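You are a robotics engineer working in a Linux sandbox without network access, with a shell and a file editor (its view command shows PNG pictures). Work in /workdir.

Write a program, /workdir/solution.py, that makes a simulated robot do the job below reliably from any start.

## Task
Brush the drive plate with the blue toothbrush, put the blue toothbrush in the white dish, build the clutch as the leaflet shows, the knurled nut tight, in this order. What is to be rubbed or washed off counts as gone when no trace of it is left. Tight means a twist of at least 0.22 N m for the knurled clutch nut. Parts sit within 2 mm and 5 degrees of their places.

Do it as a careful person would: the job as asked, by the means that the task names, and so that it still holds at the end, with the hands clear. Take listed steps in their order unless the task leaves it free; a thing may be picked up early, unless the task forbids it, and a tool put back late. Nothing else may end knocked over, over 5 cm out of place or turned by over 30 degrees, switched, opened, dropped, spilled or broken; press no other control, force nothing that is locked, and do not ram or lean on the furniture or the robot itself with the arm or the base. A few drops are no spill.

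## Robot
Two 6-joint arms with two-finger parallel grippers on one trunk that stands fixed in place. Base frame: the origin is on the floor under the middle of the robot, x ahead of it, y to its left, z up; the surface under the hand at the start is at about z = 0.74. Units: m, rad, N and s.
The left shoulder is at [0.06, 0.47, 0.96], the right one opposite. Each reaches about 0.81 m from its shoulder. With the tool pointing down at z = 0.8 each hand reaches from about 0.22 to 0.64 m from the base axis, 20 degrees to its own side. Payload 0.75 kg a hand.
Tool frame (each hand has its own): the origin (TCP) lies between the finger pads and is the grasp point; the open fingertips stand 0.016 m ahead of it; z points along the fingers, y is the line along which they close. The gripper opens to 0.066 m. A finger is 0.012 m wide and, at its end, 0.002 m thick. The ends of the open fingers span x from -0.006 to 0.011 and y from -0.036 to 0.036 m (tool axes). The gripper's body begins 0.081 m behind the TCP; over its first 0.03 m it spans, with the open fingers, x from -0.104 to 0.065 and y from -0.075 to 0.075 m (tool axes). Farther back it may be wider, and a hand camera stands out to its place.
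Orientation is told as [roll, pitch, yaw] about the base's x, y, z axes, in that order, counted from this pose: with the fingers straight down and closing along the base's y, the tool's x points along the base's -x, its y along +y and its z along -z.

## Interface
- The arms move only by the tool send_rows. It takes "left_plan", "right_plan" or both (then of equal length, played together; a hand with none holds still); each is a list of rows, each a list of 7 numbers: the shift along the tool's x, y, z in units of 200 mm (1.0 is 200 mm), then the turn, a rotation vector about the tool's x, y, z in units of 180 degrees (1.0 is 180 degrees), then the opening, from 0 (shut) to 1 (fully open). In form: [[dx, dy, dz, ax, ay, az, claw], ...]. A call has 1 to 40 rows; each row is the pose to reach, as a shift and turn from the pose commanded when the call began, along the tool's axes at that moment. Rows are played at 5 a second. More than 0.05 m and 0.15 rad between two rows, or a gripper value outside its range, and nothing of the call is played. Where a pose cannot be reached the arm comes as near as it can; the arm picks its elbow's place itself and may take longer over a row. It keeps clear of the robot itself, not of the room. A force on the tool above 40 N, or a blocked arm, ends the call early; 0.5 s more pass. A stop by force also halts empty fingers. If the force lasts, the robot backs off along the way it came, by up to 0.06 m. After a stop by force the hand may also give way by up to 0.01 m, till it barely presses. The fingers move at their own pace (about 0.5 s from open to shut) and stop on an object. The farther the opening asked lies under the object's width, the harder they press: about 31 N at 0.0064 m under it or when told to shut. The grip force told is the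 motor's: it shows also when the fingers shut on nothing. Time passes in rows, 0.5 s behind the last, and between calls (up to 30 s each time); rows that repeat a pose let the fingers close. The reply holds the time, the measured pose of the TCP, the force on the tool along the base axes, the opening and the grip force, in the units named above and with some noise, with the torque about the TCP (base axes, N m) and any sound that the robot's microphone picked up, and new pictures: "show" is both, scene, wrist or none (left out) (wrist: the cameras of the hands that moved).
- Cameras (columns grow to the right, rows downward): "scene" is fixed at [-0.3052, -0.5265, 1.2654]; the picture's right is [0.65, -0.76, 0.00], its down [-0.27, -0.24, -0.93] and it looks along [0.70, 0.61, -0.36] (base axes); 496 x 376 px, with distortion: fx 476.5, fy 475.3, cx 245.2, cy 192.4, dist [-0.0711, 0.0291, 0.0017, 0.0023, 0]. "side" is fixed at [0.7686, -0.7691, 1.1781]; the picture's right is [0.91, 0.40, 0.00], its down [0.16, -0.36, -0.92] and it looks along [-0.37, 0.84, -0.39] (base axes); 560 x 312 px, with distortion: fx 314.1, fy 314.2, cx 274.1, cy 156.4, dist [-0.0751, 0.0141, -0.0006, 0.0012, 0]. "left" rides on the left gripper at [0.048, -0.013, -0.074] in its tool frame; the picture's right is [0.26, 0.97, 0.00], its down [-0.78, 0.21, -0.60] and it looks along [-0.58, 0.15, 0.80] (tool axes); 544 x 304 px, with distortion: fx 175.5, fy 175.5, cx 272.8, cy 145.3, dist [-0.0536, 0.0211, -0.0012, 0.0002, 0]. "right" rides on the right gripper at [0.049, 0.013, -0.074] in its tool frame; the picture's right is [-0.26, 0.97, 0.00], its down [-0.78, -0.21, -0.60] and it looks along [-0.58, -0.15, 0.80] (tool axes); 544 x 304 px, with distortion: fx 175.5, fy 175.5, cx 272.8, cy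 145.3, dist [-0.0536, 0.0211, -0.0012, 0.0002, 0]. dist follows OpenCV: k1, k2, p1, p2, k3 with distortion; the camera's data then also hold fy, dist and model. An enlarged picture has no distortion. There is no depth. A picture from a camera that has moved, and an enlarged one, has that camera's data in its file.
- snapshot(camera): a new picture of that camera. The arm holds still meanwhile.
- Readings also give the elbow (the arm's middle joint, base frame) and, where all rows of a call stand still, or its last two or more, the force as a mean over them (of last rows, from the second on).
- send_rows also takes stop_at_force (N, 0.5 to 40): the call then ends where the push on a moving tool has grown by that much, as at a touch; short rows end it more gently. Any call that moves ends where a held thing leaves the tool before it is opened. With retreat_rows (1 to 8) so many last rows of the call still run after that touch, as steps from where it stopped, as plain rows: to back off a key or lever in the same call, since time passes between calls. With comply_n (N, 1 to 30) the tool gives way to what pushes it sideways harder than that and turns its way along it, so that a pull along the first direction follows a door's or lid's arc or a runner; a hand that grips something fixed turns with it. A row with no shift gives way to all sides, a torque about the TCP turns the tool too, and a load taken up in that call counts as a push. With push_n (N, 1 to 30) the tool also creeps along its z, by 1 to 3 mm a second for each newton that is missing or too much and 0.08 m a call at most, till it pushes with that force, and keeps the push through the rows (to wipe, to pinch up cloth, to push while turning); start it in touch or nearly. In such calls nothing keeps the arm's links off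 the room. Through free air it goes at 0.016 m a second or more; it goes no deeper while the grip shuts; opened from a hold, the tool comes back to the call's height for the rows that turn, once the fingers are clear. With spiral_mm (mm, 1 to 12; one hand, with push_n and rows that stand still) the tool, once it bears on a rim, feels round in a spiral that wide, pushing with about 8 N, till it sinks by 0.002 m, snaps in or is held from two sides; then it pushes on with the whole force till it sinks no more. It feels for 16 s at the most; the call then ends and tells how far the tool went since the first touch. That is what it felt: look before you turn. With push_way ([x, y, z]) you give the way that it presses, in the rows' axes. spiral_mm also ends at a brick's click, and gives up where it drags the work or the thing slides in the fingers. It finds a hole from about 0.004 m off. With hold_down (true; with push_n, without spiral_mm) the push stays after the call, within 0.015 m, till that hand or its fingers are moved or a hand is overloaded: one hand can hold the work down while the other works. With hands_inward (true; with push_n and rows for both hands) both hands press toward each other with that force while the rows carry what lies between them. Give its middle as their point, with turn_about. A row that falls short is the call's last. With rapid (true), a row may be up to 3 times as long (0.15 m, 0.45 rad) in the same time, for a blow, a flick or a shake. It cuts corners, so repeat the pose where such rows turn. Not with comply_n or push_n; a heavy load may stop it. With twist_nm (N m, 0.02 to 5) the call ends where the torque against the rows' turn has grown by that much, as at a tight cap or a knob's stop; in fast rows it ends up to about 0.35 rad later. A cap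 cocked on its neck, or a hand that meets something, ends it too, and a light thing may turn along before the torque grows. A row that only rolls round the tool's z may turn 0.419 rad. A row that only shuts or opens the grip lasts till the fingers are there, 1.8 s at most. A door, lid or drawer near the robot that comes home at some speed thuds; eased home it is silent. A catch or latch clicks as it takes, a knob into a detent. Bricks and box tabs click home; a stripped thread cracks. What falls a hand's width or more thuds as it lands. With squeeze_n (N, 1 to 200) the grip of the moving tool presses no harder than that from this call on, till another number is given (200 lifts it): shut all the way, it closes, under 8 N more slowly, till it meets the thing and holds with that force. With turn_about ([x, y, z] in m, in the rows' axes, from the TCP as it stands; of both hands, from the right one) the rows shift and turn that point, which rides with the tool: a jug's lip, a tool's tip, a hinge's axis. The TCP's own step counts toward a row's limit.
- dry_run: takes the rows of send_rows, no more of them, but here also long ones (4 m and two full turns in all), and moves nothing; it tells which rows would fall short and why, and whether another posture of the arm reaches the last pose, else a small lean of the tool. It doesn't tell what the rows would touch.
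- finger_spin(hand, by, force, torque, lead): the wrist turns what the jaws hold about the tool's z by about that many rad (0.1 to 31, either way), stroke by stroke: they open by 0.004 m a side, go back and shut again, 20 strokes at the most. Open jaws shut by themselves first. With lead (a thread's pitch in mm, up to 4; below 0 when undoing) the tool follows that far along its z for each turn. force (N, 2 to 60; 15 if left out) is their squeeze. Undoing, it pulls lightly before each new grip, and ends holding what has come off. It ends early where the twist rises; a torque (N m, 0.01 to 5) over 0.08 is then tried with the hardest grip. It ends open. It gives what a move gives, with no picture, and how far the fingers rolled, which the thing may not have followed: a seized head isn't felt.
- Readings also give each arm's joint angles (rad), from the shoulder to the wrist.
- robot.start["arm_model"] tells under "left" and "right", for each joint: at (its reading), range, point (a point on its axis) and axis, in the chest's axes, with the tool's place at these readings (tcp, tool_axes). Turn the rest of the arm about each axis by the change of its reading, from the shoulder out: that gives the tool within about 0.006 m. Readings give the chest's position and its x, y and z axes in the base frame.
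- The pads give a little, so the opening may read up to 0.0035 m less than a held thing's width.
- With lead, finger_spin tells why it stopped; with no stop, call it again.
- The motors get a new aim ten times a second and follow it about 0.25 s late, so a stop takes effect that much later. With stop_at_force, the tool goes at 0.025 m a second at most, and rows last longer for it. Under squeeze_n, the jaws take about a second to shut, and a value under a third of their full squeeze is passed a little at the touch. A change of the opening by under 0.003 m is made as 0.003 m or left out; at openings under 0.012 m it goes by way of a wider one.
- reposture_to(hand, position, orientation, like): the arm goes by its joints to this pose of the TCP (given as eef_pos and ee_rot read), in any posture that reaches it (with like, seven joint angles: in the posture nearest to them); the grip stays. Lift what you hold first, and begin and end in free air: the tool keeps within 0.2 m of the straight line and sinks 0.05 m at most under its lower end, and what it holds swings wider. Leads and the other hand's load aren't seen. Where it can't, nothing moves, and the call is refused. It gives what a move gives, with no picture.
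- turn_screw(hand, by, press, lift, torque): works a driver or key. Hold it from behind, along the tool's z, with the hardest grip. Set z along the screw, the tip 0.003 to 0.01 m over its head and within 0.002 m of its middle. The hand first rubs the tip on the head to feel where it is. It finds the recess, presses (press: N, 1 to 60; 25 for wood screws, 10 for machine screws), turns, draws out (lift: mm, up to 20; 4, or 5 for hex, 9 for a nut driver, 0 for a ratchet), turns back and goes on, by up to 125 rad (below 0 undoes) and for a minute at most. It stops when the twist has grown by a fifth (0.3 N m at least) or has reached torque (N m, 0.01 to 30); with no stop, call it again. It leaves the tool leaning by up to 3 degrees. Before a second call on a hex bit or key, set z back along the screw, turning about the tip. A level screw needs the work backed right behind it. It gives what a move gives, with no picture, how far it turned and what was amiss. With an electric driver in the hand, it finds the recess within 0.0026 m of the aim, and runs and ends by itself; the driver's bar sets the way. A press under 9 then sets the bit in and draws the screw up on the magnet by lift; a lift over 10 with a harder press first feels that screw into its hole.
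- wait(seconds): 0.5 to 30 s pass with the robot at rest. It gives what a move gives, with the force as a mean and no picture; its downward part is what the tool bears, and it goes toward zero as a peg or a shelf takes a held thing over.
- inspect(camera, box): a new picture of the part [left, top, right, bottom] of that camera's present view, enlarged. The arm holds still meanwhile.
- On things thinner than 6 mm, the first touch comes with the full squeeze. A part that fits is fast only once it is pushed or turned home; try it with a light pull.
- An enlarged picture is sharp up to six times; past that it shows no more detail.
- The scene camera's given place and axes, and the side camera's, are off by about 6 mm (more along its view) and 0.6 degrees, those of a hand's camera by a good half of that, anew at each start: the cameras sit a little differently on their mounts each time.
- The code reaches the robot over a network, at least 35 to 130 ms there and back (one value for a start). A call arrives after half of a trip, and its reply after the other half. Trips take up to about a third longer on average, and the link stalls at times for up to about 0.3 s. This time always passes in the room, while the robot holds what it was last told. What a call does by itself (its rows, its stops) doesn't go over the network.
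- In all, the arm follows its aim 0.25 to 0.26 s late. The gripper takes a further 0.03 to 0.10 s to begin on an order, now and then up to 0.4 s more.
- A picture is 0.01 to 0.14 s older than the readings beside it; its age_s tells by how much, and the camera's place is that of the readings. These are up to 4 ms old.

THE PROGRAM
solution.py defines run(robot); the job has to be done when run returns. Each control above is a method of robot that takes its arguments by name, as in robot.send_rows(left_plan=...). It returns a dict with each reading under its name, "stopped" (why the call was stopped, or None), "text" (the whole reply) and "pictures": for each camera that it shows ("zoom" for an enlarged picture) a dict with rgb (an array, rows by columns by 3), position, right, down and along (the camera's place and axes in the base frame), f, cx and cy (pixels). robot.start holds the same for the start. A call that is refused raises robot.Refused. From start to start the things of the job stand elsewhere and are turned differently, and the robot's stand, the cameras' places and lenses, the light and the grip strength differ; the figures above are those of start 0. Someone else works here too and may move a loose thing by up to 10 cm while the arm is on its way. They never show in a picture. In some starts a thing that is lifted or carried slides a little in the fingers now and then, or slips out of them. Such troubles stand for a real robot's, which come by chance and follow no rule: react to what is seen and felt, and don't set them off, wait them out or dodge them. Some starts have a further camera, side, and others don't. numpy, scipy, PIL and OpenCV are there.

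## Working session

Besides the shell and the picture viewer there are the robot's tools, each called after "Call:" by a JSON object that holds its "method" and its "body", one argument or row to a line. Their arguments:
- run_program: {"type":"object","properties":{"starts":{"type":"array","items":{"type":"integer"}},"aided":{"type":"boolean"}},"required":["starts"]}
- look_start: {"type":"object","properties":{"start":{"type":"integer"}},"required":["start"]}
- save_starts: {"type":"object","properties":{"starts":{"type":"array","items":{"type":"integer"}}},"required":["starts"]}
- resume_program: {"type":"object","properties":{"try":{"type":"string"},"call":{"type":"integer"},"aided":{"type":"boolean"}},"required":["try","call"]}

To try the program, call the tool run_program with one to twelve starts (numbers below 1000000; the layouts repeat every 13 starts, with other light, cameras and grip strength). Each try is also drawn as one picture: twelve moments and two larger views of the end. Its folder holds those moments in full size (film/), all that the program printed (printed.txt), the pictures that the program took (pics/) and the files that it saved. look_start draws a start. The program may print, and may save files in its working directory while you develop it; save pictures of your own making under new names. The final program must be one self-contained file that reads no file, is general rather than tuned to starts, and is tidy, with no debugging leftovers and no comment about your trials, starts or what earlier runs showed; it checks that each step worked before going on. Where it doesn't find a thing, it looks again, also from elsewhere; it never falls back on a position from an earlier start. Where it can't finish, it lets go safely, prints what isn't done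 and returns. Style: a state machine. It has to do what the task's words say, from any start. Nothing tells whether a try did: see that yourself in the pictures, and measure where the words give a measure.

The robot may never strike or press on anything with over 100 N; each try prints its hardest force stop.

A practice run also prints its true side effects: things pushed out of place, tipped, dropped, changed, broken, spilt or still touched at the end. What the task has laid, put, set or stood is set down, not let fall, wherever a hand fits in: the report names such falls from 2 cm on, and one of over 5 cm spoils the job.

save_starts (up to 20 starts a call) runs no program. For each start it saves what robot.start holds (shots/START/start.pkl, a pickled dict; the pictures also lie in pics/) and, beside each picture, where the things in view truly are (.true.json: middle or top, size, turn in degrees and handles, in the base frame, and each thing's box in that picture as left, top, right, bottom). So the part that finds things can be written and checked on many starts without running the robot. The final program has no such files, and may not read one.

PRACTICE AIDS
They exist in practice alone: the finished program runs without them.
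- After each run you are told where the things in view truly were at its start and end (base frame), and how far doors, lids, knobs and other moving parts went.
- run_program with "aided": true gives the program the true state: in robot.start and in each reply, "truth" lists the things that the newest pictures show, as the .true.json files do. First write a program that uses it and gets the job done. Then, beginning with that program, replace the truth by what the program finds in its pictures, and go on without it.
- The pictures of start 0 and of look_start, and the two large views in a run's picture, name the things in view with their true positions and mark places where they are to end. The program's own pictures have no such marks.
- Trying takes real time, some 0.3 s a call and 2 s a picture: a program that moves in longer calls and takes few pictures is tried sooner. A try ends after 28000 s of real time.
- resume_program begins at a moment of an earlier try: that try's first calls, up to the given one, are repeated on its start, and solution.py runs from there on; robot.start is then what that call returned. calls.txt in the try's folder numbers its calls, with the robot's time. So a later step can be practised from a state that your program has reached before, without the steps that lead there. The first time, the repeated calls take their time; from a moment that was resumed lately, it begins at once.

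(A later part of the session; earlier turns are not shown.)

```bash
cd /workdir; cat exp/e9.py; cat exp/dev2.py
```

```text
class Dev(Job):
    pitch=2*DEG
    def hand(s,name): return DevHand(s.robot,name,s.world)
    def tell(s,hand,kind,near=None):
        c=np.array(JIGS[s.lay]); ts=hand.now(NAMES[kind])
        if near is not None: ts=[t for t in ts if length(np.array(t['centre'][:2])+hand.gauge[:2]-near[:2])<.012]
        print('  TRUTH',kind.name,[(np.round((np.array(t['centre'])-[*c,TABLE])*1e3).astype(int).tolist(),t['yaw'],t['tilt']) for t in ts if length(np.array(t['centre'][:2])-c)<.07])
    def survey(s):
        w=s.world; s.lay=layout_of(s.robot); w.things.append(Thing(JIG,flat(*JIGS[s.lay],TABLE))); L,R=s.left,s.right
        for k,n in NAMES.items():
            for t in truth(s.robot.start,n):
                T=true_pose(k,t); th=Thing(k,T,TABLE+REST*(k in WALL_GRIPS)); w.things.append(th)
                if k in WALL_GRIPS: th.rest=Thing(DISC_REST,flat(*T[:2,3],TABLE,yaw_of(T))); w.things.append(th.rest)
        R.claw=L.claw=1; R.park()
        for h,pts in((L,[(x,y) for y in(.56,.27,-.02) for x in((.33,.5,.67) if y!=.27 else (.67,.5,.33))]),(R,[(x,y) for y in(-.33,-.04) for x in((.33,.5,.67) if y<-.1 else (.67,.5,.33))])):
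            for p in pts[:1]:
                p=np.r_[p,TABLE]
                if not h.view(p,.34,wrap(-h.bearing(p))*.8,.15): print('no view',p); continue
                if p[0]==.33 and abs(p[1])>.3: h.learn_mount()
                v=h.picture(p[None]+[[.11,.2,0],[.11,-.2,0],[-.11,.17,0],[-.11,-.17,0]]); h.keep('survey',v)
            base=w.one(JIG if h is L else PLATE)
            if h is R: s.refind(R,base)
            T0=base.T.copy(); print('calibrated',h.calibrate(base,.23 if h is L else .17)); h.gauge=base.spot.T[:3,3]-T0[:3,3]; h.gauge[2]=0; print('gauge',h.gauge*1e3,h.reply['time']); h.park()
        P,J=w.one(PLATE),w.one(JIG); pr=P.spot.T[:3,3]; P.spot=None; P.T=shifted(P.T,L.gauge-R.gauge); s.approach(L,P); tl,tr=s.align(P.spot.T[:3,3],pr); J.T=tl@J.T; P.T=tl@P.T; P.spot=None
        print('aligned',mm(tl)[5],mm(tr)[5],'jig',mm(J.T),'plate',mm(P.T),[t['centre'] for t in L.now('drive plate')]); L.gauge=R.gauge=np.r_[J.T[:2,3]-JIGS[s.lay],0]; L.park()
        for th in w.things:
            if th not in(P,J): th.T=shifted(th.T,L.gauge)
    def refind(s,hand,th):
        ts=[t for t in hand.now(NAMES[th.kind]) if length(np.array(t.get('centre',t.get('top'))[:2])-JIGS[s.lay])>.07]
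        if not ts: return
        T=min((shifted(true_pose(th.kind,t),hand.gauge) for t in ts),key=lambda T:length(T[:2,3]-th.T[:2,3])); d=length(T[:2,3]-th.T[:2,3])
        if d>.015 or abs(wrap(yaw_of(T)-yaw_of(th.T),th.kind.shape.period or 1e-9))>.15: print('  MOVED',th.kind.name,mm(th.T),mm(T)); th.T=T; th.spot=None; return True
    def approach(s,hand,th):
        for _ in range(3):
            if super().approach(hand,th): return True
            s.refind(hand,th)
        raise Mishap('not seen')
    def watch(s,tag):
        L=s.left; P=s.world.one(PLATE); s.right.travel(s.wait_pose)
        if not hasattr(s,'watch_pose'): s.watch_pose=L.view_pose(P.T[:3,3]-s.right.gauge+L.gauge,.19,0,.1)
        L.travel(s.watch_pose); L.stroke(s.watch_pose,.009,True); t=L.now('drive plate')[0]; th=Thing(PLATE,shifted(true_pose(PLATE,t),L.gauge),None); print(' watch',tag,t['centre'],t['yaw'],L.reply['time'])
        w=s.world.things; w.remove(P); L.sight(th,4*MM,2*DEG); w.append(P); LOG[-1]['tag']='watch'; L.park()
        T=shifted(true_pose(PLATE,t),s.right.gauge)
        if length(T[:2,3]-P.T[:2,3])>.003: P.T=flat(*T[:2,3],P.T[2,3],yaw_of(T))
    def see(s):
        R,P=s.right,s.world.one(PLATE); R.slide(shifted(R.tool,UP*.04),8*MM); R.check_hold(1.5); R.view(P.middle,.2,0,.1); P.spot=None; lv=P.level; P.level=None
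        if not R.sight(P,6*MM,8*DEG): s.refind(R,P); R.sight(P,4*MM,4*DEG)
        P.level=lv; LOG[-1]['tag']='watch'; t=R.now('drive plate'); print(' SEE',t and (t[0]['centre'],t[0]['yaw']),R.reply['time'])
    def rub(s,x,y,amp,aside,want,radial=False):
        R,P=s.right,s.world.one(PLATE); F=s.face(P); A=F@flat(x*MM,y*MM,0,aside*DEG)@SCRUBBING@R.grasp; toe=move(inv(R.grasp),BRUSH_TOE)
        print('rub',x,y,amp,aside,'plate angle %.0f'%(wrap(np.arctan2(y,x)+yaw_of(F)-yaw_of(P.T))/DEG),desc(R,A),R.strain(A))
        if R.strain(A)==np.inf: return
        R.travel(shifted(A,UP*.014)); R.poise(shifted(A,UP*.004),toe,1*MM); z=.004; reach=length((move(A,toe)-R.chain.shoulder)[:2]); e=np.eye(6)[0]*amp*MM/reach; good=0; out=[]
        for n in range(30):
            if n==0 or lag<4: z-=.0008
            if z<-.012: break
            q=R.joints_for(shifted(A,UP*z)); ee=e*(.4 if radial else 1)
            way=[q+ee*t for t in(0,.5,1,1,.5,0,-.5,-1,-1,-.5,0,.5,1,1)]
            R.send(way); lag=(R.goal[0]-R.q[0])*reach*1e3; out.append('%.1f:%.1f/%.1f'%(z*1e3,move(inv(F)@R.tool,toe)[2]*1e3,lag)); good+=lag>=4
            if good>=(1 if radial else want): break
        print('   ',' '.join(out))
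        if radial:
            for n in range(want):
                d=F[:3,0]*amp*MM; R.send([R.joints_for(shifted(A,UP*z+d*t)) for t in(0,.5,1,1,.5,0,-.5,-1,-1,-.5,0,.5,1,1)]); print('    radial',move(inv(F)@R.tool,toe)*1e3,R.force)
        s.see()
    def brushing(s):
        R,w=s.right,s.world; B=w.one(BRUSH); P=w.one(PLATE); s.approach(R,w.one(DISH)); s.approach(R,B); R.sight(w.one(BRUSH_REST),3*MM,2*DEG)
        hx,wd,aside,tilt={7:(33,6.2,0,10),10:(33,6.2,60,10),0:(0,11,0,25),2:(60,12,0,25)}[s.lay]
        grip=Grip(pinch(np.array([hx,0,18.5])*MM,0,tilt*DEG,11*MM),wd*MM,10*MM); print('brush grip',desc(R,B.T@grip.T)); R.take(B,grip); s.see()
        for n in range(3): s.rub(-42,0,20,aside,2+2*n)
        s.rub(-30,28,16,-20,4); s.rub(-30,-28,16,20,4); s.rub(0,42,20,-20,4,True); s.rub(0,-42,20,20,4,True); s.rub(40,0,20,80,4); s.rub(30,28,16,-40,4); s.rub(30,-28,16,40,4)
        D=w.one(DISH); s.refind(R,D); yaw=yaw_of(D.T); yaw=wrap(yaw,np.pi); T=flat(*D.T[:2,3],TABLE,yaw)@pose(BRUSH_TOE,rot([0,-2*DEG,0]))@pose(-BRUSH_TOE)
        print('put',desc(R,T@R.grasp)); R.travel(shifted(T,UP*.025)@R.grasp); R.stroke(T@R.grasp,.012); print(R.held_miss(T)*1e3,R.force,R.now('blue toothbrush')); R.release(.03,.05); print(R.now('blue toothbrush'))
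        R.claw=1; R.view(D.T[:3,3],.24); R.keep('indish',R.picture(D.points,.01)); R.calibrate(P,.17); R.park()
    def relay(s,th,places,rise):
        R,L,w=s.right,s.left,s.world; L.park(); th.spot=None; s.approach(R,th)
        g,p,c=s.plan_shift(R,th,L,lambda t:s.planner.best(L,t,places,rise)[2]); print('relay',desc(R,th.T@g.T),desc(R,p@g.T),c,g.flush,mm(p))
        R.take(th,g); s.set_down(R,p); R.park()
    def nut(s,place,height):
        L,jig=s.left,s.world.one(JIG); hi,lo=s.turning_range(L.grasp,yaw_of(place)); print('range',hi/DEG,lo/DEG)
        def at(z,a=hi): return flat(*move(jig.T,UP*z),a)
        L.slide(at(.112)@L.grasp,10*MM,learn=.3); s.line_up(jig,at,STUD_TOP); print('entered',L.enter(at(STUD_TOP),5*MM,1*MM)); L.slide(at(.096)@L.grasp,2*MM); print('  down',L.held_miss(at(0))*1e3,L.force); s.tell(L,NUT)
        G=L.grasp; tw=.12; stops=0
        def say(t): print('  '+t,L.held_miss(at(0))*1e3,'yaw %.0f'%(wrap(yaw_of(L.tool@inv(G))-hi,2*np.pi)/DEG),L.force,L.torque,'w%.1f'%(L.width*1e3),L.reply['time'])
        for n in range(40):
            z=np.clip(L.held_miss(at(0))[2],.0905,.098); step=.13 if stops==0 else .03
            A=np.arange(hi,lo if stops==0 else max(lo,hi-1.),-step)[1:]; ok=L.send([L.joints_for(at(z-.0008-.0002*(hi-a),a)@G) for a in A],twist_nm=tw); say('turn %d %g %s'%(n,tw,ok))
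            if n%2==0 or not ok: s.tell(L,NUT)
            if not ok:
                r=s.robot.wait(seconds=.6); print('   mean',r['left_torque'],r['left_wrist_force']); stops+=1
                if stops>4: break
                tw=(.12,.2,.3,.4,.5)[stops]
            elif stops and n>25: break
            z=np.clip(L.held_miss(at(0))[2],.0905,.098); a1=hi-(hi-yaw_of(L.tool@inv(G)))%(2*np.pi)
            if a1<lo-.3: a1=hi
            L.grip(.046,3); L.send([L.joints_for(at(z+.0005,a)@G) for a in np.linspace(a1,hi+.03,2+int(abs(hi-a1)/.35))[1:]]+[L.joints_for(at(z)@G)]*2,rapid=True); L.grip(0,4); say('regrip')
        L.release(.05,.04); return at(height)
    def build(s):
        L,w=s.left,s.world
        for kind,height in STEPS:
            loose=[t for t in w.all(kind) if not t.fitted]
            if not loose: continue
            th=max(loose,key=lambda t:length(t.T[:3,3]-L.chain.shoulder)); print('==',kind.name,L.reply['time'])
            if s.planner.best(L,th,s.places(kind,height),s.above(kind,height))[0] is None: s.relay(th,s.places(kind,height),s.above(kind,height))
            for attempt in range(3):
                try:
                    s.approach(L,th); g,p,c=s.planner.best(L,th,s.places(kind,height),s.above(kind,height)); print(' plan',desc(L,th.T@g.T),'|',desc(L,p@g.T),'%.1f w%.0f'%(c,g.width*1e3),g.flush); L.take(th,g); break
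                except Mishap as e: print('MISHAP',e)
            else: return
            L.travel(shifted(p,UP*s.above(kind,height))@L.grasp); L.check_hold(2)
            fit={FRICTION:s.fit_disc,STEEL:s.fit_disc,PLATE:s.fit_plate,SPRING:s.fit_spring,COVER:s.fit_cover,NUT:s.nut}[kind]
            T=fit(p,height); th.T=T; th.fitted=True; L.claw=1; L.view(th.middle,.12+.8*kind.radius,0,.1); v=L.picture(th.points,.01)
            f=locate(v,kind.shape,inv(L.camera(v))@T,scatter(np.array([1,1,2.5])*MM,np.array([2,2,3])*DEG),L.hiders(v,th)); L.note('sight',v,kind,f,T); s.tell(L,kind,T[:3,3])
            if kind is PLATE: L.sight(th,1*MM,1*DEG)
        for k in(SPRING,COVER,NUT): s.tell(L,k)
        L.park()
def run(robot):
    j=Dev(robot)
    try:
        j.survey()
        j.brushing()
    except Exception: print(traceback.format_exc())
    finally: pickle.dump(dict(log=LOG,moves=MOVES,errors={a.name:a.errors for a in(j.left,j.right)},gauge={a.name:a.gauge for a in(j.left,j.right)},start=robot.start),open('log.pkl','wb'))

import re, pickle, time, builtins, traceback
np.set_printoptions(precision=2,suppress=True,linewidth=170)
_out=open('out.txt','w')
def print(*a,**k): builtins.print(*a,**k,file=_out,flush=True)
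JIGS={0:(.52,.22),1:(.62,.07),2:(.47,.17),3:(.57,.12),4:(.47,.17),5:(.52,.22),6:(.47,.12),7:(.52,.12),8:(.52,.12),9:(.52,.12),10:(.47,.12),11:(.52,.17),12:(.52,.22)}
PLATES={0:376,1:462,2:371,3:454,4:346,5:409,6:339,7:358,8:406,9:402,10:337,11:414,12:358}
NAMES={FRICTION:'friction disc',STEEL:'steel disc',PLATE:'drive plate',COVER:'spring cover',NUT:'knurled clutch nut',SPRING:'clutch spring',BRUSH:'blue toothbrush',BRUSH_REST:'brush rest',DISH:'brush dish'}
def truth(reply,name):
    t=reply.get('truth',[]); t=t if isinstance(t,list) else t['things']
    return [x for x in t if x['name']==name]
def layout_of(robot):
    p=truth(robot.start,'drive plate')[0]; k=[k for k in PLATES if abs(PLATES[k]-p['centre'][0]*1e3)<1.1]
    return k[0] if len(k)==1 else (7 if p['centre'][1]<0 else 12)
def mm(T): return np.r_[T[:3,3]*1e3,rotvec(T)/DEG]
def true_pose(kind,t):
    c=t.get('centre',t.get('top')); z=TABLE if kind in(BRUSH,DISH,BRUSH_REST) else t['foot_top_z'][0]
    return flat(c[0],c[1],z,t['yaw']*DEG+(np.pi/2 if kind is DISH else 0))
LOG=[]; MOVES=[]
class DevHand(Hand):
    gauge=np.zeros(3)
    def read(self,reply):
        super().read(reply)
        odd=[l for l in reply.get('text','').split('\n') if l and not re.fullmatch(r'stops so far: \d+, the hardest at \d+ N',l) and not l.startswith(('time','left_','right_','chest','left joints','right joints'))]
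        if odd and reply is not self.robot.start: print('   TEXT',' | '.join(odd)[:300])
    def send(s,route,learn=None,**o):
        lag=s.lag.copy(); ok=super().send(route,learn,**o); MOVES.append(dict(hand=s.name,route=np.array(route),q=s.q,side=s.side.copy(),lag=lag,learn=learn,ok=ok,held=s.held and s.held.kind.name,force=s.force,aim=s.aim,t=s.reply['time'])); return ok
    def keep(s,tag,v,items=(),**more):
        im=v.rgb[:,:,::-1].copy()
        for sh,T,col in items:
            _,px,_,w,_=v.outline(sh,T)
            for u in px[w>0][::2]: cv2.circle(im,tuple(np.round(u*16).astype(int)),10,col,-1,cv2.LINE_AA,4)
        cv2.imwrite('d%03d_%s.png'%(len(LOG),tag.replace(' ','')),im)
        LOG.append(dict(tag=tag,hand=s.name,rgb=v.rgb,f=v.f,c=v.centre,told=v.told,q=v.q,width=s.width,M=s.mount,cam=s.camera(v),Ts=[i[1] for i in items],**more))
    def note(s,what,*a):
        if what in('sight','hold'):
            v,kind,fit,T=a; s.keep(what+'_'+kind.name,v,[(kind.shape,fit.T,(0,255,255))],prior=T)
            print('  %d %s %s %.2f %.2f %d'%(len(LOG)-1,what,kind.name,fit.score,fit.share,fit.count),mm(inv(T)@s.camera(v)@fit.T),'w%.1f'%(s.width*1e3) if what=='hold' else '')
        elif what=='disc': print('  disc',a[0]*1e3,'yaw %.1f dip %.1f'%(a[1]/DEG,tilt_of(a[2])/DEG),s.force)
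        else: print('  '+what,*[np.array(x)*1e3 for x in a],s.force,'w%.1f'%(s.width*1e3))
    def now(s,name,cam=None): return truth(s.robot.snapshot(camera=cam or s.name),name)
def desc(arm,T): return 't%2.0f h%4.0f s%.3f'%(tilt_of(T)/DEG,wrap(np.arctan2(-T[0,1],T[1,1])-arm.bearing(T[:3,3]))/DEG,arm.chain.stretch(inv(arm.base)@T))
```

Call:
{"method": "run_program", "body": {
  "starts": [0,2,7,10],
  "aided": true
}}

```text
start 0: the program ran to its end; ended at 1052 s after 354 calls; force stops 0; side effects: none; picture: runs/023_start0/film.png
truly, at the start (base frame, m): blue toothbrush middle [0.425, -0.091, 0.755], turned -1.0 degrees; drive plate middle [0.376, 0.01, 0.757], turned 92.0 degrees; brush dish top [0.516, -0.233, 0.744], turned -61.0 degrees; friction disc middle [0.624, 0.383, 0.756], turned -93.0 degrees; steel disc middle [0.602, 0.032, 0.755], turned -97.0 degrees; friction disc middle [0.5, 0.594, 0.756], turned -87.0 degrees; clutch spring middle [0.588, 0.644, 0.751], turned 51.0 degrees; clutch spring middle [0.304, 0.544, 0.751], turned 44.0 degrees; clutch spring middle [0.342, 0.492, 0.751], turned 169.0 degrees; clutch spring middle [0.517, 0.097, 0.751], turned 39.0 degrees; clutch spring middle [0.529, 0.368, 0.751], turned -132.0 degrees; clutch spring middle [0.641, 0.242, 0.751], turned 62.0 degrees; clutch spring middle [0.585, 0.112, 0.751], turned -40.0 degrees; spring cover middle [0.434, 0.395, 0.746], turned 138.0 degrees; knurled clutch nut middle [0.382, 0.213, 0.747], turned 6.0 degrees; brush rest middle [0.404, -0.091, 0.748], turned 0.0 degrees
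truly, at the end (base frame, m): blue toothbrush middle [0.518, -0.227, 0.748], turned 35.0 degrees; drive plate middle [0.373, 0.009, 0.757], turned 93.0 degrees; brush dish top [0.516, -0.233, 0.744], turned -61.0 degrees; friction disc middle [0.624, 0.383, 0.756], turned -93.0 degrees; steel disc middle [0.602, 0.032, 0.755], turned -97.0 degrees; friction disc middle [0.5, 0.594, 0.756], turned -87.0 degrees; clutch spring middle [0.588, 0.644, 0.751], turned 51.0 degrees; clutch spring middle [0.304, 0.544, 0.751], turned 44.0 degrees; clutch spring middle [0.342, 0.492, 0.751], turned 169.0 degrees; clutch spring middle [0.517, 0.097, 0.751], turned 39.0 degrees; clutch spring middle [0.529, 0.368, 0.751], turned -132.0 degrees; clutch spring middle [0.641, 0.242, 0.751], turned 62.0 degrees; clutch spring middle [0.585, 0.112, 0.751], turned -40.0 degrees; spring cover middle [0.434, 0.395, 0.746], turned 138.0 degrees; knurled clutch nut middle [0.382, 0.213, 0.747], turned 6.0 degrees; wooden rest middle [0.5, 0.594, 0.747], turned -87.0 degrees

start 2: the program ran to its end; ended at 696 s after 257 calls; force stops 0; side effects: none; picture: runs/023_start2/film.png
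truly, at the start (base frame, m): blue toothbrush middle [0.462, -0.114, 0.755], turned -8.0 degrees; drive plate middle [0.371, 0.003, 0.757], turned -89.0 degrees; brush dish top [0.495, -0.28, 0.744], turned -87.0 degrees; friction disc middle [0.539, 0.347, 0.756], turned -101.0 degrees; steel disc middle [0.545, -0.008, 0.755], turned -91.0 degrees; friction disc middle [0.556, 0.535, 0.756], turned -97.0 degrees; clutch spring middle [0.316, 0.533, 0.751], turned 36.0 degrees; clutch spring middle [0.382, 0.44, 0.751], turned 0.0 degrees; clutch spring middle [0.549, 0.113, 0.751], turned -105.0 degrees; clutch spring middle [0.286, 0.372, 0.751], turned -103.0 degrees; clutch spring middle [0.434, 0.36, 0.751], turned 1.0 degrees; clutch spring middle [0.38, 0.307, 0.751], turned -161.0 degrees; clutch spring middle [0.359, 0.647, 0.751], turned -68.0 degrees; spring cover middle [0.283, 0.278, 0.746], turned -120.0 degrees; knurled clutch nut middle [0.275, 0.129, 0.747], turned 34.0 degrees; brush rest middle [0.441, -0.111, 0.748], turned -8.0 degrees
truly, at the end (base frame, m): blue toothbrush middle [0.499, -0.279, 0.748], turned 4.0 degrees; drive plate middle [0.386, -0.012, 0.757], turned -75.0 degrees; brush dish top [0.495, -0.28, 0.744], turned -87.0 degrees; friction disc middle [0.539, 0.347, 0.756], turned -101.0 degrees; steel disc middle [0.545, -0.008, 0.755], turned -91.0 degrees; friction disc middle [0.556, 0.535, 0.756], turned -97.0 degrees; clutch spring middle [0.316, 0.533, 0.751], turned 36.0 degrees; clutch spring middle [0.382, 0.44, 0.751], turned 0.0 degrees; clutch spring middle [0.549, 0.113, 0.751], turned -105.0 degrees; clutch spring middle [0.286, 0.372, 0.751], turned -103.0 degrees; clutch spring middle [0.434, 0.36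, 0.751], turned 1.0 degrees; clutch spring middle [0.38, 0.307, 0.751], turned -161.0 degrees; clutch spring middle [0.359, 0.647, 0.751], turned -68.0 degrees; spring cover middle [0.283, 0.278, 0.746], turned -120.0 degrees; knurled clutch nut middle [0.275, 0.129, 0.747], turned 34.0 degrees; wooden rest middle [0.556, 0.535, 0.747], turned -97.0 degrees

start 7: the program ran to its end; ended at 1055 s after 372 calls; force stops 0; side effects: none; picture: runs/023_start7/film.png
truly, at the start (base frame, m): blue toothbrush middle [0.438, -0.199, 0.755], turned -2.0 degrees; drive plate middle [0.358, -0.05, 0.757], turned 122.0 degrees; brush dish top [0.439, -0.312, 0.744], turned -78.0 degrees; friction disc middle [0.583, 0.262, 0.756], turned -92.0 degrees; steel disc middle [0.556, -0.103, 0.755], turned -84.0 degrees; friction disc middle [0.551, 0.5, 0.756], turned -71.0 degrees; clutch spring middle [0.662, 0.23, 0.751], turned -114.0 degrees; clutch spring middle [0.533, 0.373, 0.751], turned 74.0 degrees; clutch spring middle [0.373, 0.439, 0.751], turned -143.0 degrees; clutch spring middle [0.435, 0.417, 0.751], turned 108.0 degrees; clutch spring middle [0.684, 0.355, 0.751], turned -84.0 degrees; clutch spring middle [0.352, 0.5, 0.751], turned 101.0 degrees; clutch spring middle [0.403, 0.455, 0.751], turned 3.0 degrees; spring cover middle [0.432, 0.319, 0.746], turned -56.0 degrees; knurled clutch nut middle [0.636, 0.151, 0.747], turned -5.0 degrees; brush rest middle [0.416, -0.198, 0.748], turned -2.0 degrees
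truly, at the end (base frame, m): blue toothbrush middle [0.442, -0.31, 0.748], turned 16.0 degrees; drive plate middle [0.352, -0.048, 0.757], turned 121.0 degrees; brush dish top [0.439, -0.312, 0.744], turned -78.0 degrees; friction disc middle [0.583, 0.262, 0.756], turned -92.0 degrees; steel disc middle [0.556, -0.103, 0.755], turned -84.0 degrees; friction disc middle [0.551, 0.5, 0.756], turned -71.0 degrees; clutch spring middle [0.373, 0.439, 0.751], turned -143.0 degrees; clutch spring middle [0.684, 0.355, 0.751], turned -84.0 degrees; clutch spring middle [0.352, 0.5, 0.751], turned 101.0 degrees; clutch spring middle [0.403, 0.455, 0.751], turned 3.0 degrees; spring cover middle [0.432, 0.319, 0.746], turned -56.0 degrees; knurled clutch nut middle [0.636, 0.151, 0.747], turned -5.0 degrees; white dish middle [0.439, -0.312, 0.75], turned -78.0 degrees; wooden rest middle [0.551, 0.5, 0.747], turned -71.0 degrees; brush rest middle [0.452, -0.233, 0.748], turned 16.0 degrees; wooden rest middle [0.583, 0.262, 0.747], turned -92.0 degrees

start 10: the program ran to its end; ended at 549 s after 190 calls; force stops 0; side effects: brush rest was pushed out of place; plate brush is still touched; picture: runs/023_start10/film.png
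truly, at the start (base frame, m): blue toothbrush middle [0.355, -0.188, 0.755], turned -2.0 degrees; drive plate middle [0.337, -0.042, 0.757], turned -31.0 degrees; brush dish top [0.404, -0.291, 0.744], turned -87.0 degrees; friction disc middle [0.549, 0.277, 0.756], turned -75.0 degrees; steel disc middle [0.571, -0.051, 0.755], turned -111.0 degrees; friction disc middle [0.456, 0.501, 0.756], turned -68.0 degrees; clutch spring middle [0.573, 0.46, 0.751], turned 26.0 degrees; clutch spring middle [0.359, 0.258, 0.751], turned 105.0 degrees; clutch spring middle [0.284, 0.461, 0.751], turned 134.0 degrees; clutch spring middle [0.406, 0.237, 0.751], turned 169.0 degrees; clutch spring middle [0.268, 0.529, 0.751], turned -136.0 degrees; clutch spring middle [0.622, 0.508, 0.751], turned 22.0 degrees; clutch spring middle [0.435, 0.215, 0.751], turned 108.0 degrees; spring cover middle [0.307, 0.122, 0.746], turned -62.0 degrees; knurled clutch nut middle [0.317, 0.316, 0.747], turned -3.0 degrees; brush rest middle [0.334, -0.187, 0.748], turned -2.0 degrees
truly, at the end (base frame, m): blue toothbrush middle [0.411, -0.14, 0.847], turned 55.0 degrees; drive plate middle [0.336, -0.042, 0.757], turned -31.0 degrees; brush dish top [0.408, -0.302, 0.744], turned -86.0 degrees; friction disc middle [0.549, 0.277, 0.756], turned -75.0 degrees; steel disc middle [0.571, -0.051, 0.755], turned -111.0 degrees; friction disc middle [0.456, 0.501, 0.756], turned -68.0 degrees; clutch spring middle [0.573, 0.46, 0.751], turned 26.0 degrees; clutch spring middle [0.359, 0.258, 0.751], turned 105.0 degrees; clutch spring middle [0.284, 0.461, 0.751], turned 134.0 degrees; clutch spring middle [0.406, 0.237, 0.751], turned 169.0 degrees; clutch spring middle [0.268,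 0.529, 0.751], turned -136.0 degrees; clutch spring middle [0.622, 0.508, 0.751], turned 22.0 degrees; clutch spring middle [0.435, 0.215, 0.751], turned 108.0 degrees; spring cover middle [0.307, 0.122, 0.746], turned -62.0 degrees; knurled clutch nut middle [0.317, 0.316, 0.747], turned -3.0 degrees; brush rest middle [0.336, -0.148, 0.748], turned -35.0 degrees
```

```bash
cd /workdir; cat src/a_geom.py src/b_kin.py src/c_shape.py src/d_parts.py
```

```text
import cv2
import numpy as np
from scipy.ndimage import label
from scipy.spatial import cKDTree
from scipy.spatial.transform import Rotation

MM = 1e-3
DEG = np.pi / 180
UP = np.array([0.0, 0.0, 1.0])
FINGERS_DOWN = np.diag([-1.0, 1.0, -1.0])


# ----------------------------------------------------------------------------- poses

def rot(vector):
    return cv2.Rodrigues(np.asarray(vector, float))[0]


def rotvec(matrix):
    return Rotation.from_matrix(matrix[:3, :3]).as_rotvec()


def pose(place=(0, 0, 0), axes=None):
    T = np.eye(4)
    T[:3, 3] = place
    if axes is not None:
        T[:3, :3] = axes
    return T


def flat(x, y, z, yaw=0.0):
    return pose((x, y, z), rot(UP * yaw))


def inv(T):
    return pose(-T[:3, :3].T @ T[:3, 3], T[:3, :3].T)


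def move(T, points):
    return np.asarray(points) @ T[:3, :3].T + T[:3, 3]


def shifted(T, shift):
    return pose(T[:3, 3] + shift, T[:3, :3])


def nudge(step):
    """The pose that shifts by step[:3] and turns by step[3:]."""
    return pose(step[:3], rot(step[3:]))


def step_of(T):
    return np.r_[T[:3, 3], rotvec(T)]


def carry(T):
    """The matrix that takes a small step from the frame T to the frame that T is given in."""
    R = T[:3, :3]
    return np.block([[R, np.cross(T[:3, 3], R.T).T], [np.zeros((3, 3)), R]])


def yaw_of(T):
    return np.arctan2(T[1, 0], T[0, 0])


def tilt_of(T):
    return np.arccos(np.clip(abs(T[2, 2]), 0, 1))


def wrap(angle, period=2 * np.pi):
    return (angle + period / 2) % period - period / 2


def unit(v):
    return v / np.maximum(np.linalg.norm(v, axis=-1, keepdims=True), 1e-12)


def polar(radius, angle, z=0.0):
    radius, angle, z = np.broadcast_arrays(radius, angle, z)
    return np.stack([radius * np.cos(angle), radius * np.sin(angle), z], -1)


def length(v):
    return float(np.linalg.norm(v))


# ----------------------------------------------------------------------------- kinematics

class Chain:
    """The joints of one arm, from the model that the robot gives of itself."""

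    JOINTS = [0, 1, 3, 4, 5, 6]

    def __init__(self, model, chest):
        at = np.array(model["at"])[self.JOINTS]
        self.limits = np.array(model["range"])[self.JOINTS]
        self.axes = unit(np.array(model["axis"])[self.JOINTS])
        self.points = np.array(model["point"])[self.JOINTS] + chest
        self.tool = pose(np.array(model["tcp"]) + chest,
                         Rotation.from_matrix(np.array(model["tool_axes"]).T).as_matrix())
        self.tool, self.points, self.axes = self.forward(-at)
        self.shoulder = self.points[1]
        self.upper = self.points[2] - self.shoulder
        self.fore = length(self.points[4] - self.points[2])
        self.hand = length(self.tool[:3, 3] - self.points[4])

    def forward(self, q):
        """The tool's pose, and a point on and the axis of each joint."""
        T, points, axes = np.eye(4), [], []
        for angle, point, axis in zip(q, self.points, self.axes):
            points.append(move(T, point))
            axes.append(T[:3, :3] @ axis)
            R = rot(axis * angle)
            T = T @ pose(point - R @ point, R)
        return T @ self.tool, np.array(points), np.array(axes)

    def stretch(self, T):
        """The wrist's distance from the shoulder."""
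        return length(T[:3, 3] - self.hand * T[:3, 2] - self.shoulder)

    def inverse(self, T):
        """The joint angles for a pose, with the elbow up and the wrist bent down."""
        w = T[:3, 3] - self.hand * T[:3, 2] - self.shoulder
        a, b, d = length(self.upper), self.fore, length(w)
        bend = np.arccos(np.clip((d * d - a * a - b * b) / (2 * a * b), -1, 1))
        lean = np.arctan2(self.upper[0], self.upper[2])
        aim = np.arctan2(np.hypot(w[0], w[1]), w[2])
        swing = np.arctan2(w[1], w[0])
        pitch = aim - np.arctan2(b * np.sin(bend), a + b * np.cos(bend)) - lean
        forearm = rot(UP * swing) @ rot([0, pitch + bend + lean, 0])
        M = forearm.T @ T[:3, :3] @ self.tool[:3, :3].T
        q = np.array([swing, pitch, bend + lean, np.arctan2(M[1, 2], M[0, 2]),
                      np.arccos(np.clip(M[2, 2], -1, 1)), np.arctan2(M[2, 1], -M[2, 0])])
        return q * np.sign(self.axes[np.arange(6), [2, 1, 1, 2, 1, 2]])


# ----------------------------------------------------------------------------- shapes

class Shape:
    """The edges and the solid bulk of a part. It is built in mm and used in m."""

    def __init__(self, period=0.0):
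        self.period = period            # turn after which it looks the same; 0 if round
        self.rows = np.zeros((0, 11))   # point, tangent, side it is seen from, weight, plain side
        self.walls = []                 # radius, bottom, top: outlines that follow the eye
        self.solids = []                # bore, radius, bottom, top
        self.blocks = []                # lowest and highest corner

    def add(self, points, tangents, side=(0, 0, 0), weight=1.0, plain=0):
        points = np.asarray(points, float) * MM
        columns = [np.broadcast_to(c, points.shape) for c in (points, tangents, side)]
        columns.append(np.tile([weight, plain], (len(points), 1)))
        self.rows = np.r_[self.rows, np.hstack(columns)]

    def ring(self, radius, z, count, side=0, centre=(0, 0, 0), gaps=None, weight=1.0, plain=0):
        """A circle. side: +1 if seen only from outside, -1 if only from across its middle.
        gaps: (number, first angle, width) of the stretches left out.
        plain: +1 if the picture is plain just outside of it, -1 if just inside."""
        angle = (np.arange(count) + 0.5) * 2 * np.pi / count
        if gaps:
            angle = angle[np.abs(wrap(angle - gaps[1], 2 * np.pi / gaps[0])) * radius > gaps[2] / 2]
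        self.add(polar(radius, angle, z) + centre, polar(1, angle + np.pi / 2),
                 side * polar(1, angle), weight, plain)

    def line(self, start, end, count, side=(0, 0, 0), turns=(0.0,), weight=1.0, plain=0):
        start, end = np.array(start, float), np.array(end, float)
        points = start + np.outer((np.arange(count) + 0.5) / count, end - start)
        for turn in turns:
            R = rot(UP * turn)
            self.add(points @ R.T, R @ unit(end - start), R @ np.array(side, float), weight, plain)

    def body(self, bore, radius, bottom, top, wall=0):
        self.solids.append(np.array([bore, radius, bottom, top]) * MM)
        if wall:
            self.walls.append((radius * MM, bottom * MM, top * MM, wall))

    def block(self, low, high):
        self.blocks.append(np.array([low, high]) * MM)

    def distance(self, points):
        """How far each point is from the bulk; below 0 inside."""
        radius, z = np.hypot(points[:, 0], points[:, 1]), points[:, 2]
        beyond = [np.c_[radius - outer, bore - radius if bore else -z, np.maximum(z - top, bottom - z)]
                  for bore, outer, bottom, top in self.solids]
        beyond = np.array(beyond + [np.maximum(low - points, points - high) for low, high in self.blocks])
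        return np.min(np.linalg.norm(beyond.clip(0), axis=2) + beyond.max(2).clip(None, 0), 0)

    def hull(self):
        """Points on the rims and edges of the bulk."""
        rims = [polar(radius, spokes(16), z) for _, radius, *levels in self.solids for z in levels]
        for low, high in self.blocks:
            ticks = [np.linspace(a, b, 2 + int((b - a) / 0.015)) for a, b in zip(low, high)]
            rims.append(np.stack(np.meshgrid(*ticks), -1).reshape(-1, 3))
        return np.vstack(rims)

    def edges(self, eye):
        """The edges' points, tangents, weights (0 where hidden from the eye) and plain sides."""
        rows = [self.rows]
        for radius, bottom, top, count in self.walls:
            across = np.arccos(min(1.0, radius / max(length(eye[:2]), 1e-6)))
            steep = across < 0.3
            for sign in (-1, 1):
                z = bottom + (top - bottom) * (np.arange(count) + 0.5) / count
                wall = np.zeros((count, 11))
                wall[:, :3] = polar(radius, np.arctan2(eye[1], eye[0]) + sign * across, z)
                wall[:, 5], wall[:, 9] = 1.0, 0.0 if steep else 1.0
                rows.append(wall)
        rows = np.vstack(rows)
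        points = rows[:, :3]
        shown = (np.sum((eye - points) * rows[:, 6:9], 1) >= 0) & ~self.hides(points, eye)
        return points, rows[:, 3:6], rows[:, 9] * shown, rows[:, 10]

    def hides(self, points, eye, grown=-0.25 * MM):
        """Whether the bulk stands between each point and the eye."""
        ray = eye - points
        ray[:, 2] = np.where(np.abs(ray[:, 2]) < 1e-9, 1e-9, ray[:, 2])
        nearest = -np.sum(points[:, :2] * ray[:, :2], 1) / (np.sum(ray[:, :2] ** 2, 1) + 1e-12)
        hidden = np.zeros(len(points), bool)

        def radius_at(t):
            return np.linalg.norm(points[:, :2] + t[:, None] * ray[:, :2], axis=1)

        for bore, radius, bottom, top in self.solids:
            a = (bottom - grown - points[:, 2]) / ray[:, 2]
            b = (top + grown - points[:, 2]) / ray[:, 2]
            enter, leave = np.maximum(np.minimum(a, b), 0), np.minimum(np.maximum(a, b), 1)
            hidden |= ((enter < leave) & (radius_at(np.clip(nearest, enter, leave)) < radius + grown)
                       & (np.maximum(radius_at(enter), radius_at(leave)) > bore - grown))
        return hidden


def spokes(count, first=0.0):
    return first + np.arange(count) * 2 * np.pi / count


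# ----------------------------------------------------------------------------- the parts

TABLE = 0.74
REST = 14 * MM                  # height of the wooden rests under the discs
KEY = -np.pi / 2                # where the jig's key points


HOLES = polar(38.04, spokes(7, -4.0 * DEG)) * MM        # the spring holes, from the keyway on


def jig_shape():
    s, sides, notches = Shape(2 * np.pi), spokes(4), spokes(6, KEY)
    s.line((69.15, -65, 10.2), (69.15, 65, 10.2), 24, (-1, 0, 0), sides)
    s.line((69.15, -65, 0), (69.15, 65, 0), 24, (1, 0, 0), sides)
    for side in sides:
        s.ring(5.25, 14.9, 12, -1, polar(83.35, side + np.pi / 4))
    s.ring(51.3, 45.8, 120, -1)
    s.ring(51.3, 40.2, 120, 1)
    s.ring(29.55, 54.65, 90, -1, gaps=(6, KEY, 9.2))
    s.ring(29.55, 45.8, 90, 1, gaps=(6, KEY, 9.2))
    s.line((25.4, -3, 54.65), (25.4, 3, 54.65), 3, (-1, 0, 0), notches)
    for sign in (1, -1):
        s.line((25.9, 4.1 * sign, 53.65), (28.9, 4.1 * sign, 53.65), 2, (0, sign, 0), notches)
        s.line((29.25, 4.1 * sign, 46.8), (29.25, 4.1 * sign, 52.6), 3, (1, 0, 0), notches)
        s.line((1.6 * sign, -10, 55.6), (1.6 * sign, -10, 66), 4)
    s.ring(7.85, 54.65, 20, 1)
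    s.ring(4.95, 102.5, 20)
    s.block((-70, -70, 0), (70, 70, 15))
    s.body(0, 23.2, 10, 40.2)
    s.body(0, 51.3, 40.2, 45.8)
    s.body(0, 29.1, 45.8, 54.65)
    s.body(0, 7.85, 54.65, 88.5, 10)
    s.body(0, 5.85, 88.5, 102.5, 4)
    return s


def friction_shape():
    s, tabs = Shape(np.pi / 4), spokes(8)
    s.ring(49.45, 3.45, 128)
    s.ring(30.8, 3.45, 96)
    s.line((54.45, -5, 2.6), (54.45, 5, 2.6), 4, (-1, 0, 0), tabs)
    for sign in (1, -1):
        s.line((50.5, 5.95 * sign, 2.6), (54, 5.95 * sign, 2.6), 2, (0, -sign, 0), tabs)
    s.body(30.8, 49.45, 0, 3.45)
    return s


def steel_shape():
    s, teeth = Shape(np.pi / 3), spokes(6)
    s.ring(50, 2.05, 128)
    s.ring(50, 0.5, 128, 1)
    s.ring(30.35, 2.05, 96, gaps=(6, 0, 8.2))
    s.ring(30.35, 0.5, 96, -1, gaps=(6, 0, 8.2))
    s.line((26.65, -2.6, 2.05), (26.65, 2.6, 2.05), 3, turns=teeth)
    for sign in (1, -1):
        s.line((27.1, 3.1 * sign, 2.05), (29.6, 3.1 * sign, 2.05), 2, (0, -sign, 0), teeth)
    s.body(30.35, 50, 0.5, 2.05)
    return s


def plate_shape():
    s, tabs = Shape(2 * np.pi), spokes(8, 16.3 * DEG)
    s.ring(56.85, 6.15, 128, gaps=(8, tabs[0], 17), plain=1)
    s.line((61.2, -5.9, 6.95), (61.2, 5.9, 6.95), 4, (-1, 0, 0), tabs)
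    s.line((55.2, -5.9, 6.95), (55.2, 5.9, 6.95), 4, turns=tabs, plain=1)
    for sign in (1, -1):
        s.line((56.2, 6.9 * sign, 6.95), (60.7, 6.9 * sign, 6.95), 3, (0, -sign, 0), tabs)
    for hole in HOLES:
        s.ring(6.2, 6.15, 20, 0, hole / MM, plain=-1)
    s.ring(2.45, 6.15, 12, 0, polar(49.8, 176.3 * DEG), plain=-1)
    s.ring(9.8, 34.25, 30, gaps=(1, 0, 7), plain=-1)
    s.body(9.8, 13.5, 6.15, 34.25)
    s.body(9.8, 56.85, 3, 6.15)
    s.body(9.8, 19, 6.15, 8)
    return s


def cover_shape():
    s = Shape()
    s.ring(46.55, 3.0, 128, -1)
    s.ring(46.55, 0.85, 128, 1)
    s.ring(20.6, 12.8, 64)
    s.ring(20.6, 3.0, 64, 1)
    s.ring(14.2, 12.8, 48)
    s.body(14.2, 46.55, 0.85, 3.0)
    s.body(14.2, 20.6, 3.0, 12.8, 3)
    return s


def nut_shape():
    s = Shape()
    s.ring(17.5, 14.5, 80, weight=0.5)
    s.ring(17.5, 0.5, 80, 1, weight=0.5)
    s.ring(6.2, 14.5, 40)
    s.body(6.2, 17.5, 0.5, 14.5, 6)
    return s


def spring_shape():
    s = Shape()
    s.ring(5.72, 22.1, 40, -1)
    s.ring(5.72, 0.5, 40, 1)
    s.ring(3.85, 22.1, 30)
    s.body(3.85, 5.76, 0.5, 22.1, 12)
    return s


def brush_shape():
    """The brush as it lies on its rest: the head toward +x, the bristles down."""
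    s = Shape(2 * np.pi)
    side = [(-95, 0), (-93.5, 4), (-88, 6.8), (-60, 6.7), (-20, 5.7), (-3, 5.8), (28, 3.1), (39, 3.1),
            (51, 6.2), (84, 5.9), (92.5, 3.6), (95, 0)]
    for (a, u), (b, v) in zip(side, side[1:]):
        for sign in (1, -1):
            s.line((a, u * sign, 20 - 0.022 * a), (b, v * sign, 20 - 0.022 * b), 2 + int((b - a) / 3))
    s.block((-95, -7, 16), (45, 7, 26))
    s.block((45, -6, 4.5), (89, 6, 20))
    s.block((89, -4, 14), (95, 4, 19))
    return s


def brush_rest_shape():
    s = Shape(np.pi)
    for x in (-42.5, 42.5):
        for sign in (1, -1):
            s.line((x + 4.8 * sign, -20, 16), (x + 4.8 * sign, 20, 16), 10)
            s.line((x - 4, 20 * sign, 16), (x + 4, 20 * sign, 16), 3)
    s.block((-48, -20, 0), (48, 20, 16))
    return s


def disc_rest_shape():
    s, both = Shape(np.pi), spokes(2)
    for y in (24, 32):
        s.line((-50, y, 14), (50, y, 14), 40, turns=both)
    s.line((50, 24, 14), (50, 32, 14), 4, turns=both)
    s.line((10, -22, 4), (10, 22, 4), 18, turns=both)
    s.block((-50, 24, 0), (50, 32, 14))
    s.block((-50, -32, 0), (50, -24, 14))
    s.block((-10, -24, 0), (10, 24, 4))
    return s


def dish_shape():
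    s, both = Shape(np.pi), spokes(2)
    s.line((-108, 50, 19), (108, 50, 19), 60, turns=both)
    s.line((120, -38, 19), (120, 38, 19), 24, turns=both)
    s.block((-120, -50, 0), (120, 50, 4))
    for sign in (1, -1):
        s.block((-120, 47.5 * sign - 2.5, 0), (120, 47.5 * sign + 2.5, 20))
        s.block((117.5 * sign - 2.5, -50, 0), (117.5 * sign + 2.5, 50, 20))
    return s


class Kind:
    """A sort of thing: its shape, and the upright cylinder that holds it."""

    def __init__(self, name, shape):
        self.name, self.shape, self.points = name, shape, shape.hull()
        self.radius = np.linalg.norm(self.points[:, :2], axis=1).max()
        self.height = self.points[:, 2].max()


JIG = Kind("jig", jig_shape())
FRICTION = Kind("friction disc", friction_shape())
STEEL = Kind("steel disc", steel_shape())
PLATE = Kind("drive plate", plate_shape())
COVER = Kind("spring cover", cover_shape())
NUT = Kind("knurled nut", nut_shape())
SPRING = Kind("spring", spring_shape())
BRUSH = Kind("toothbrush", brush_shape())
BRUSH_REST = Kind("brush rest", brush_rest_shape())
DISC_REST = Kind("disc rest", disc_rest_shape())
DISH = Kind("dish", dish_shape())
```

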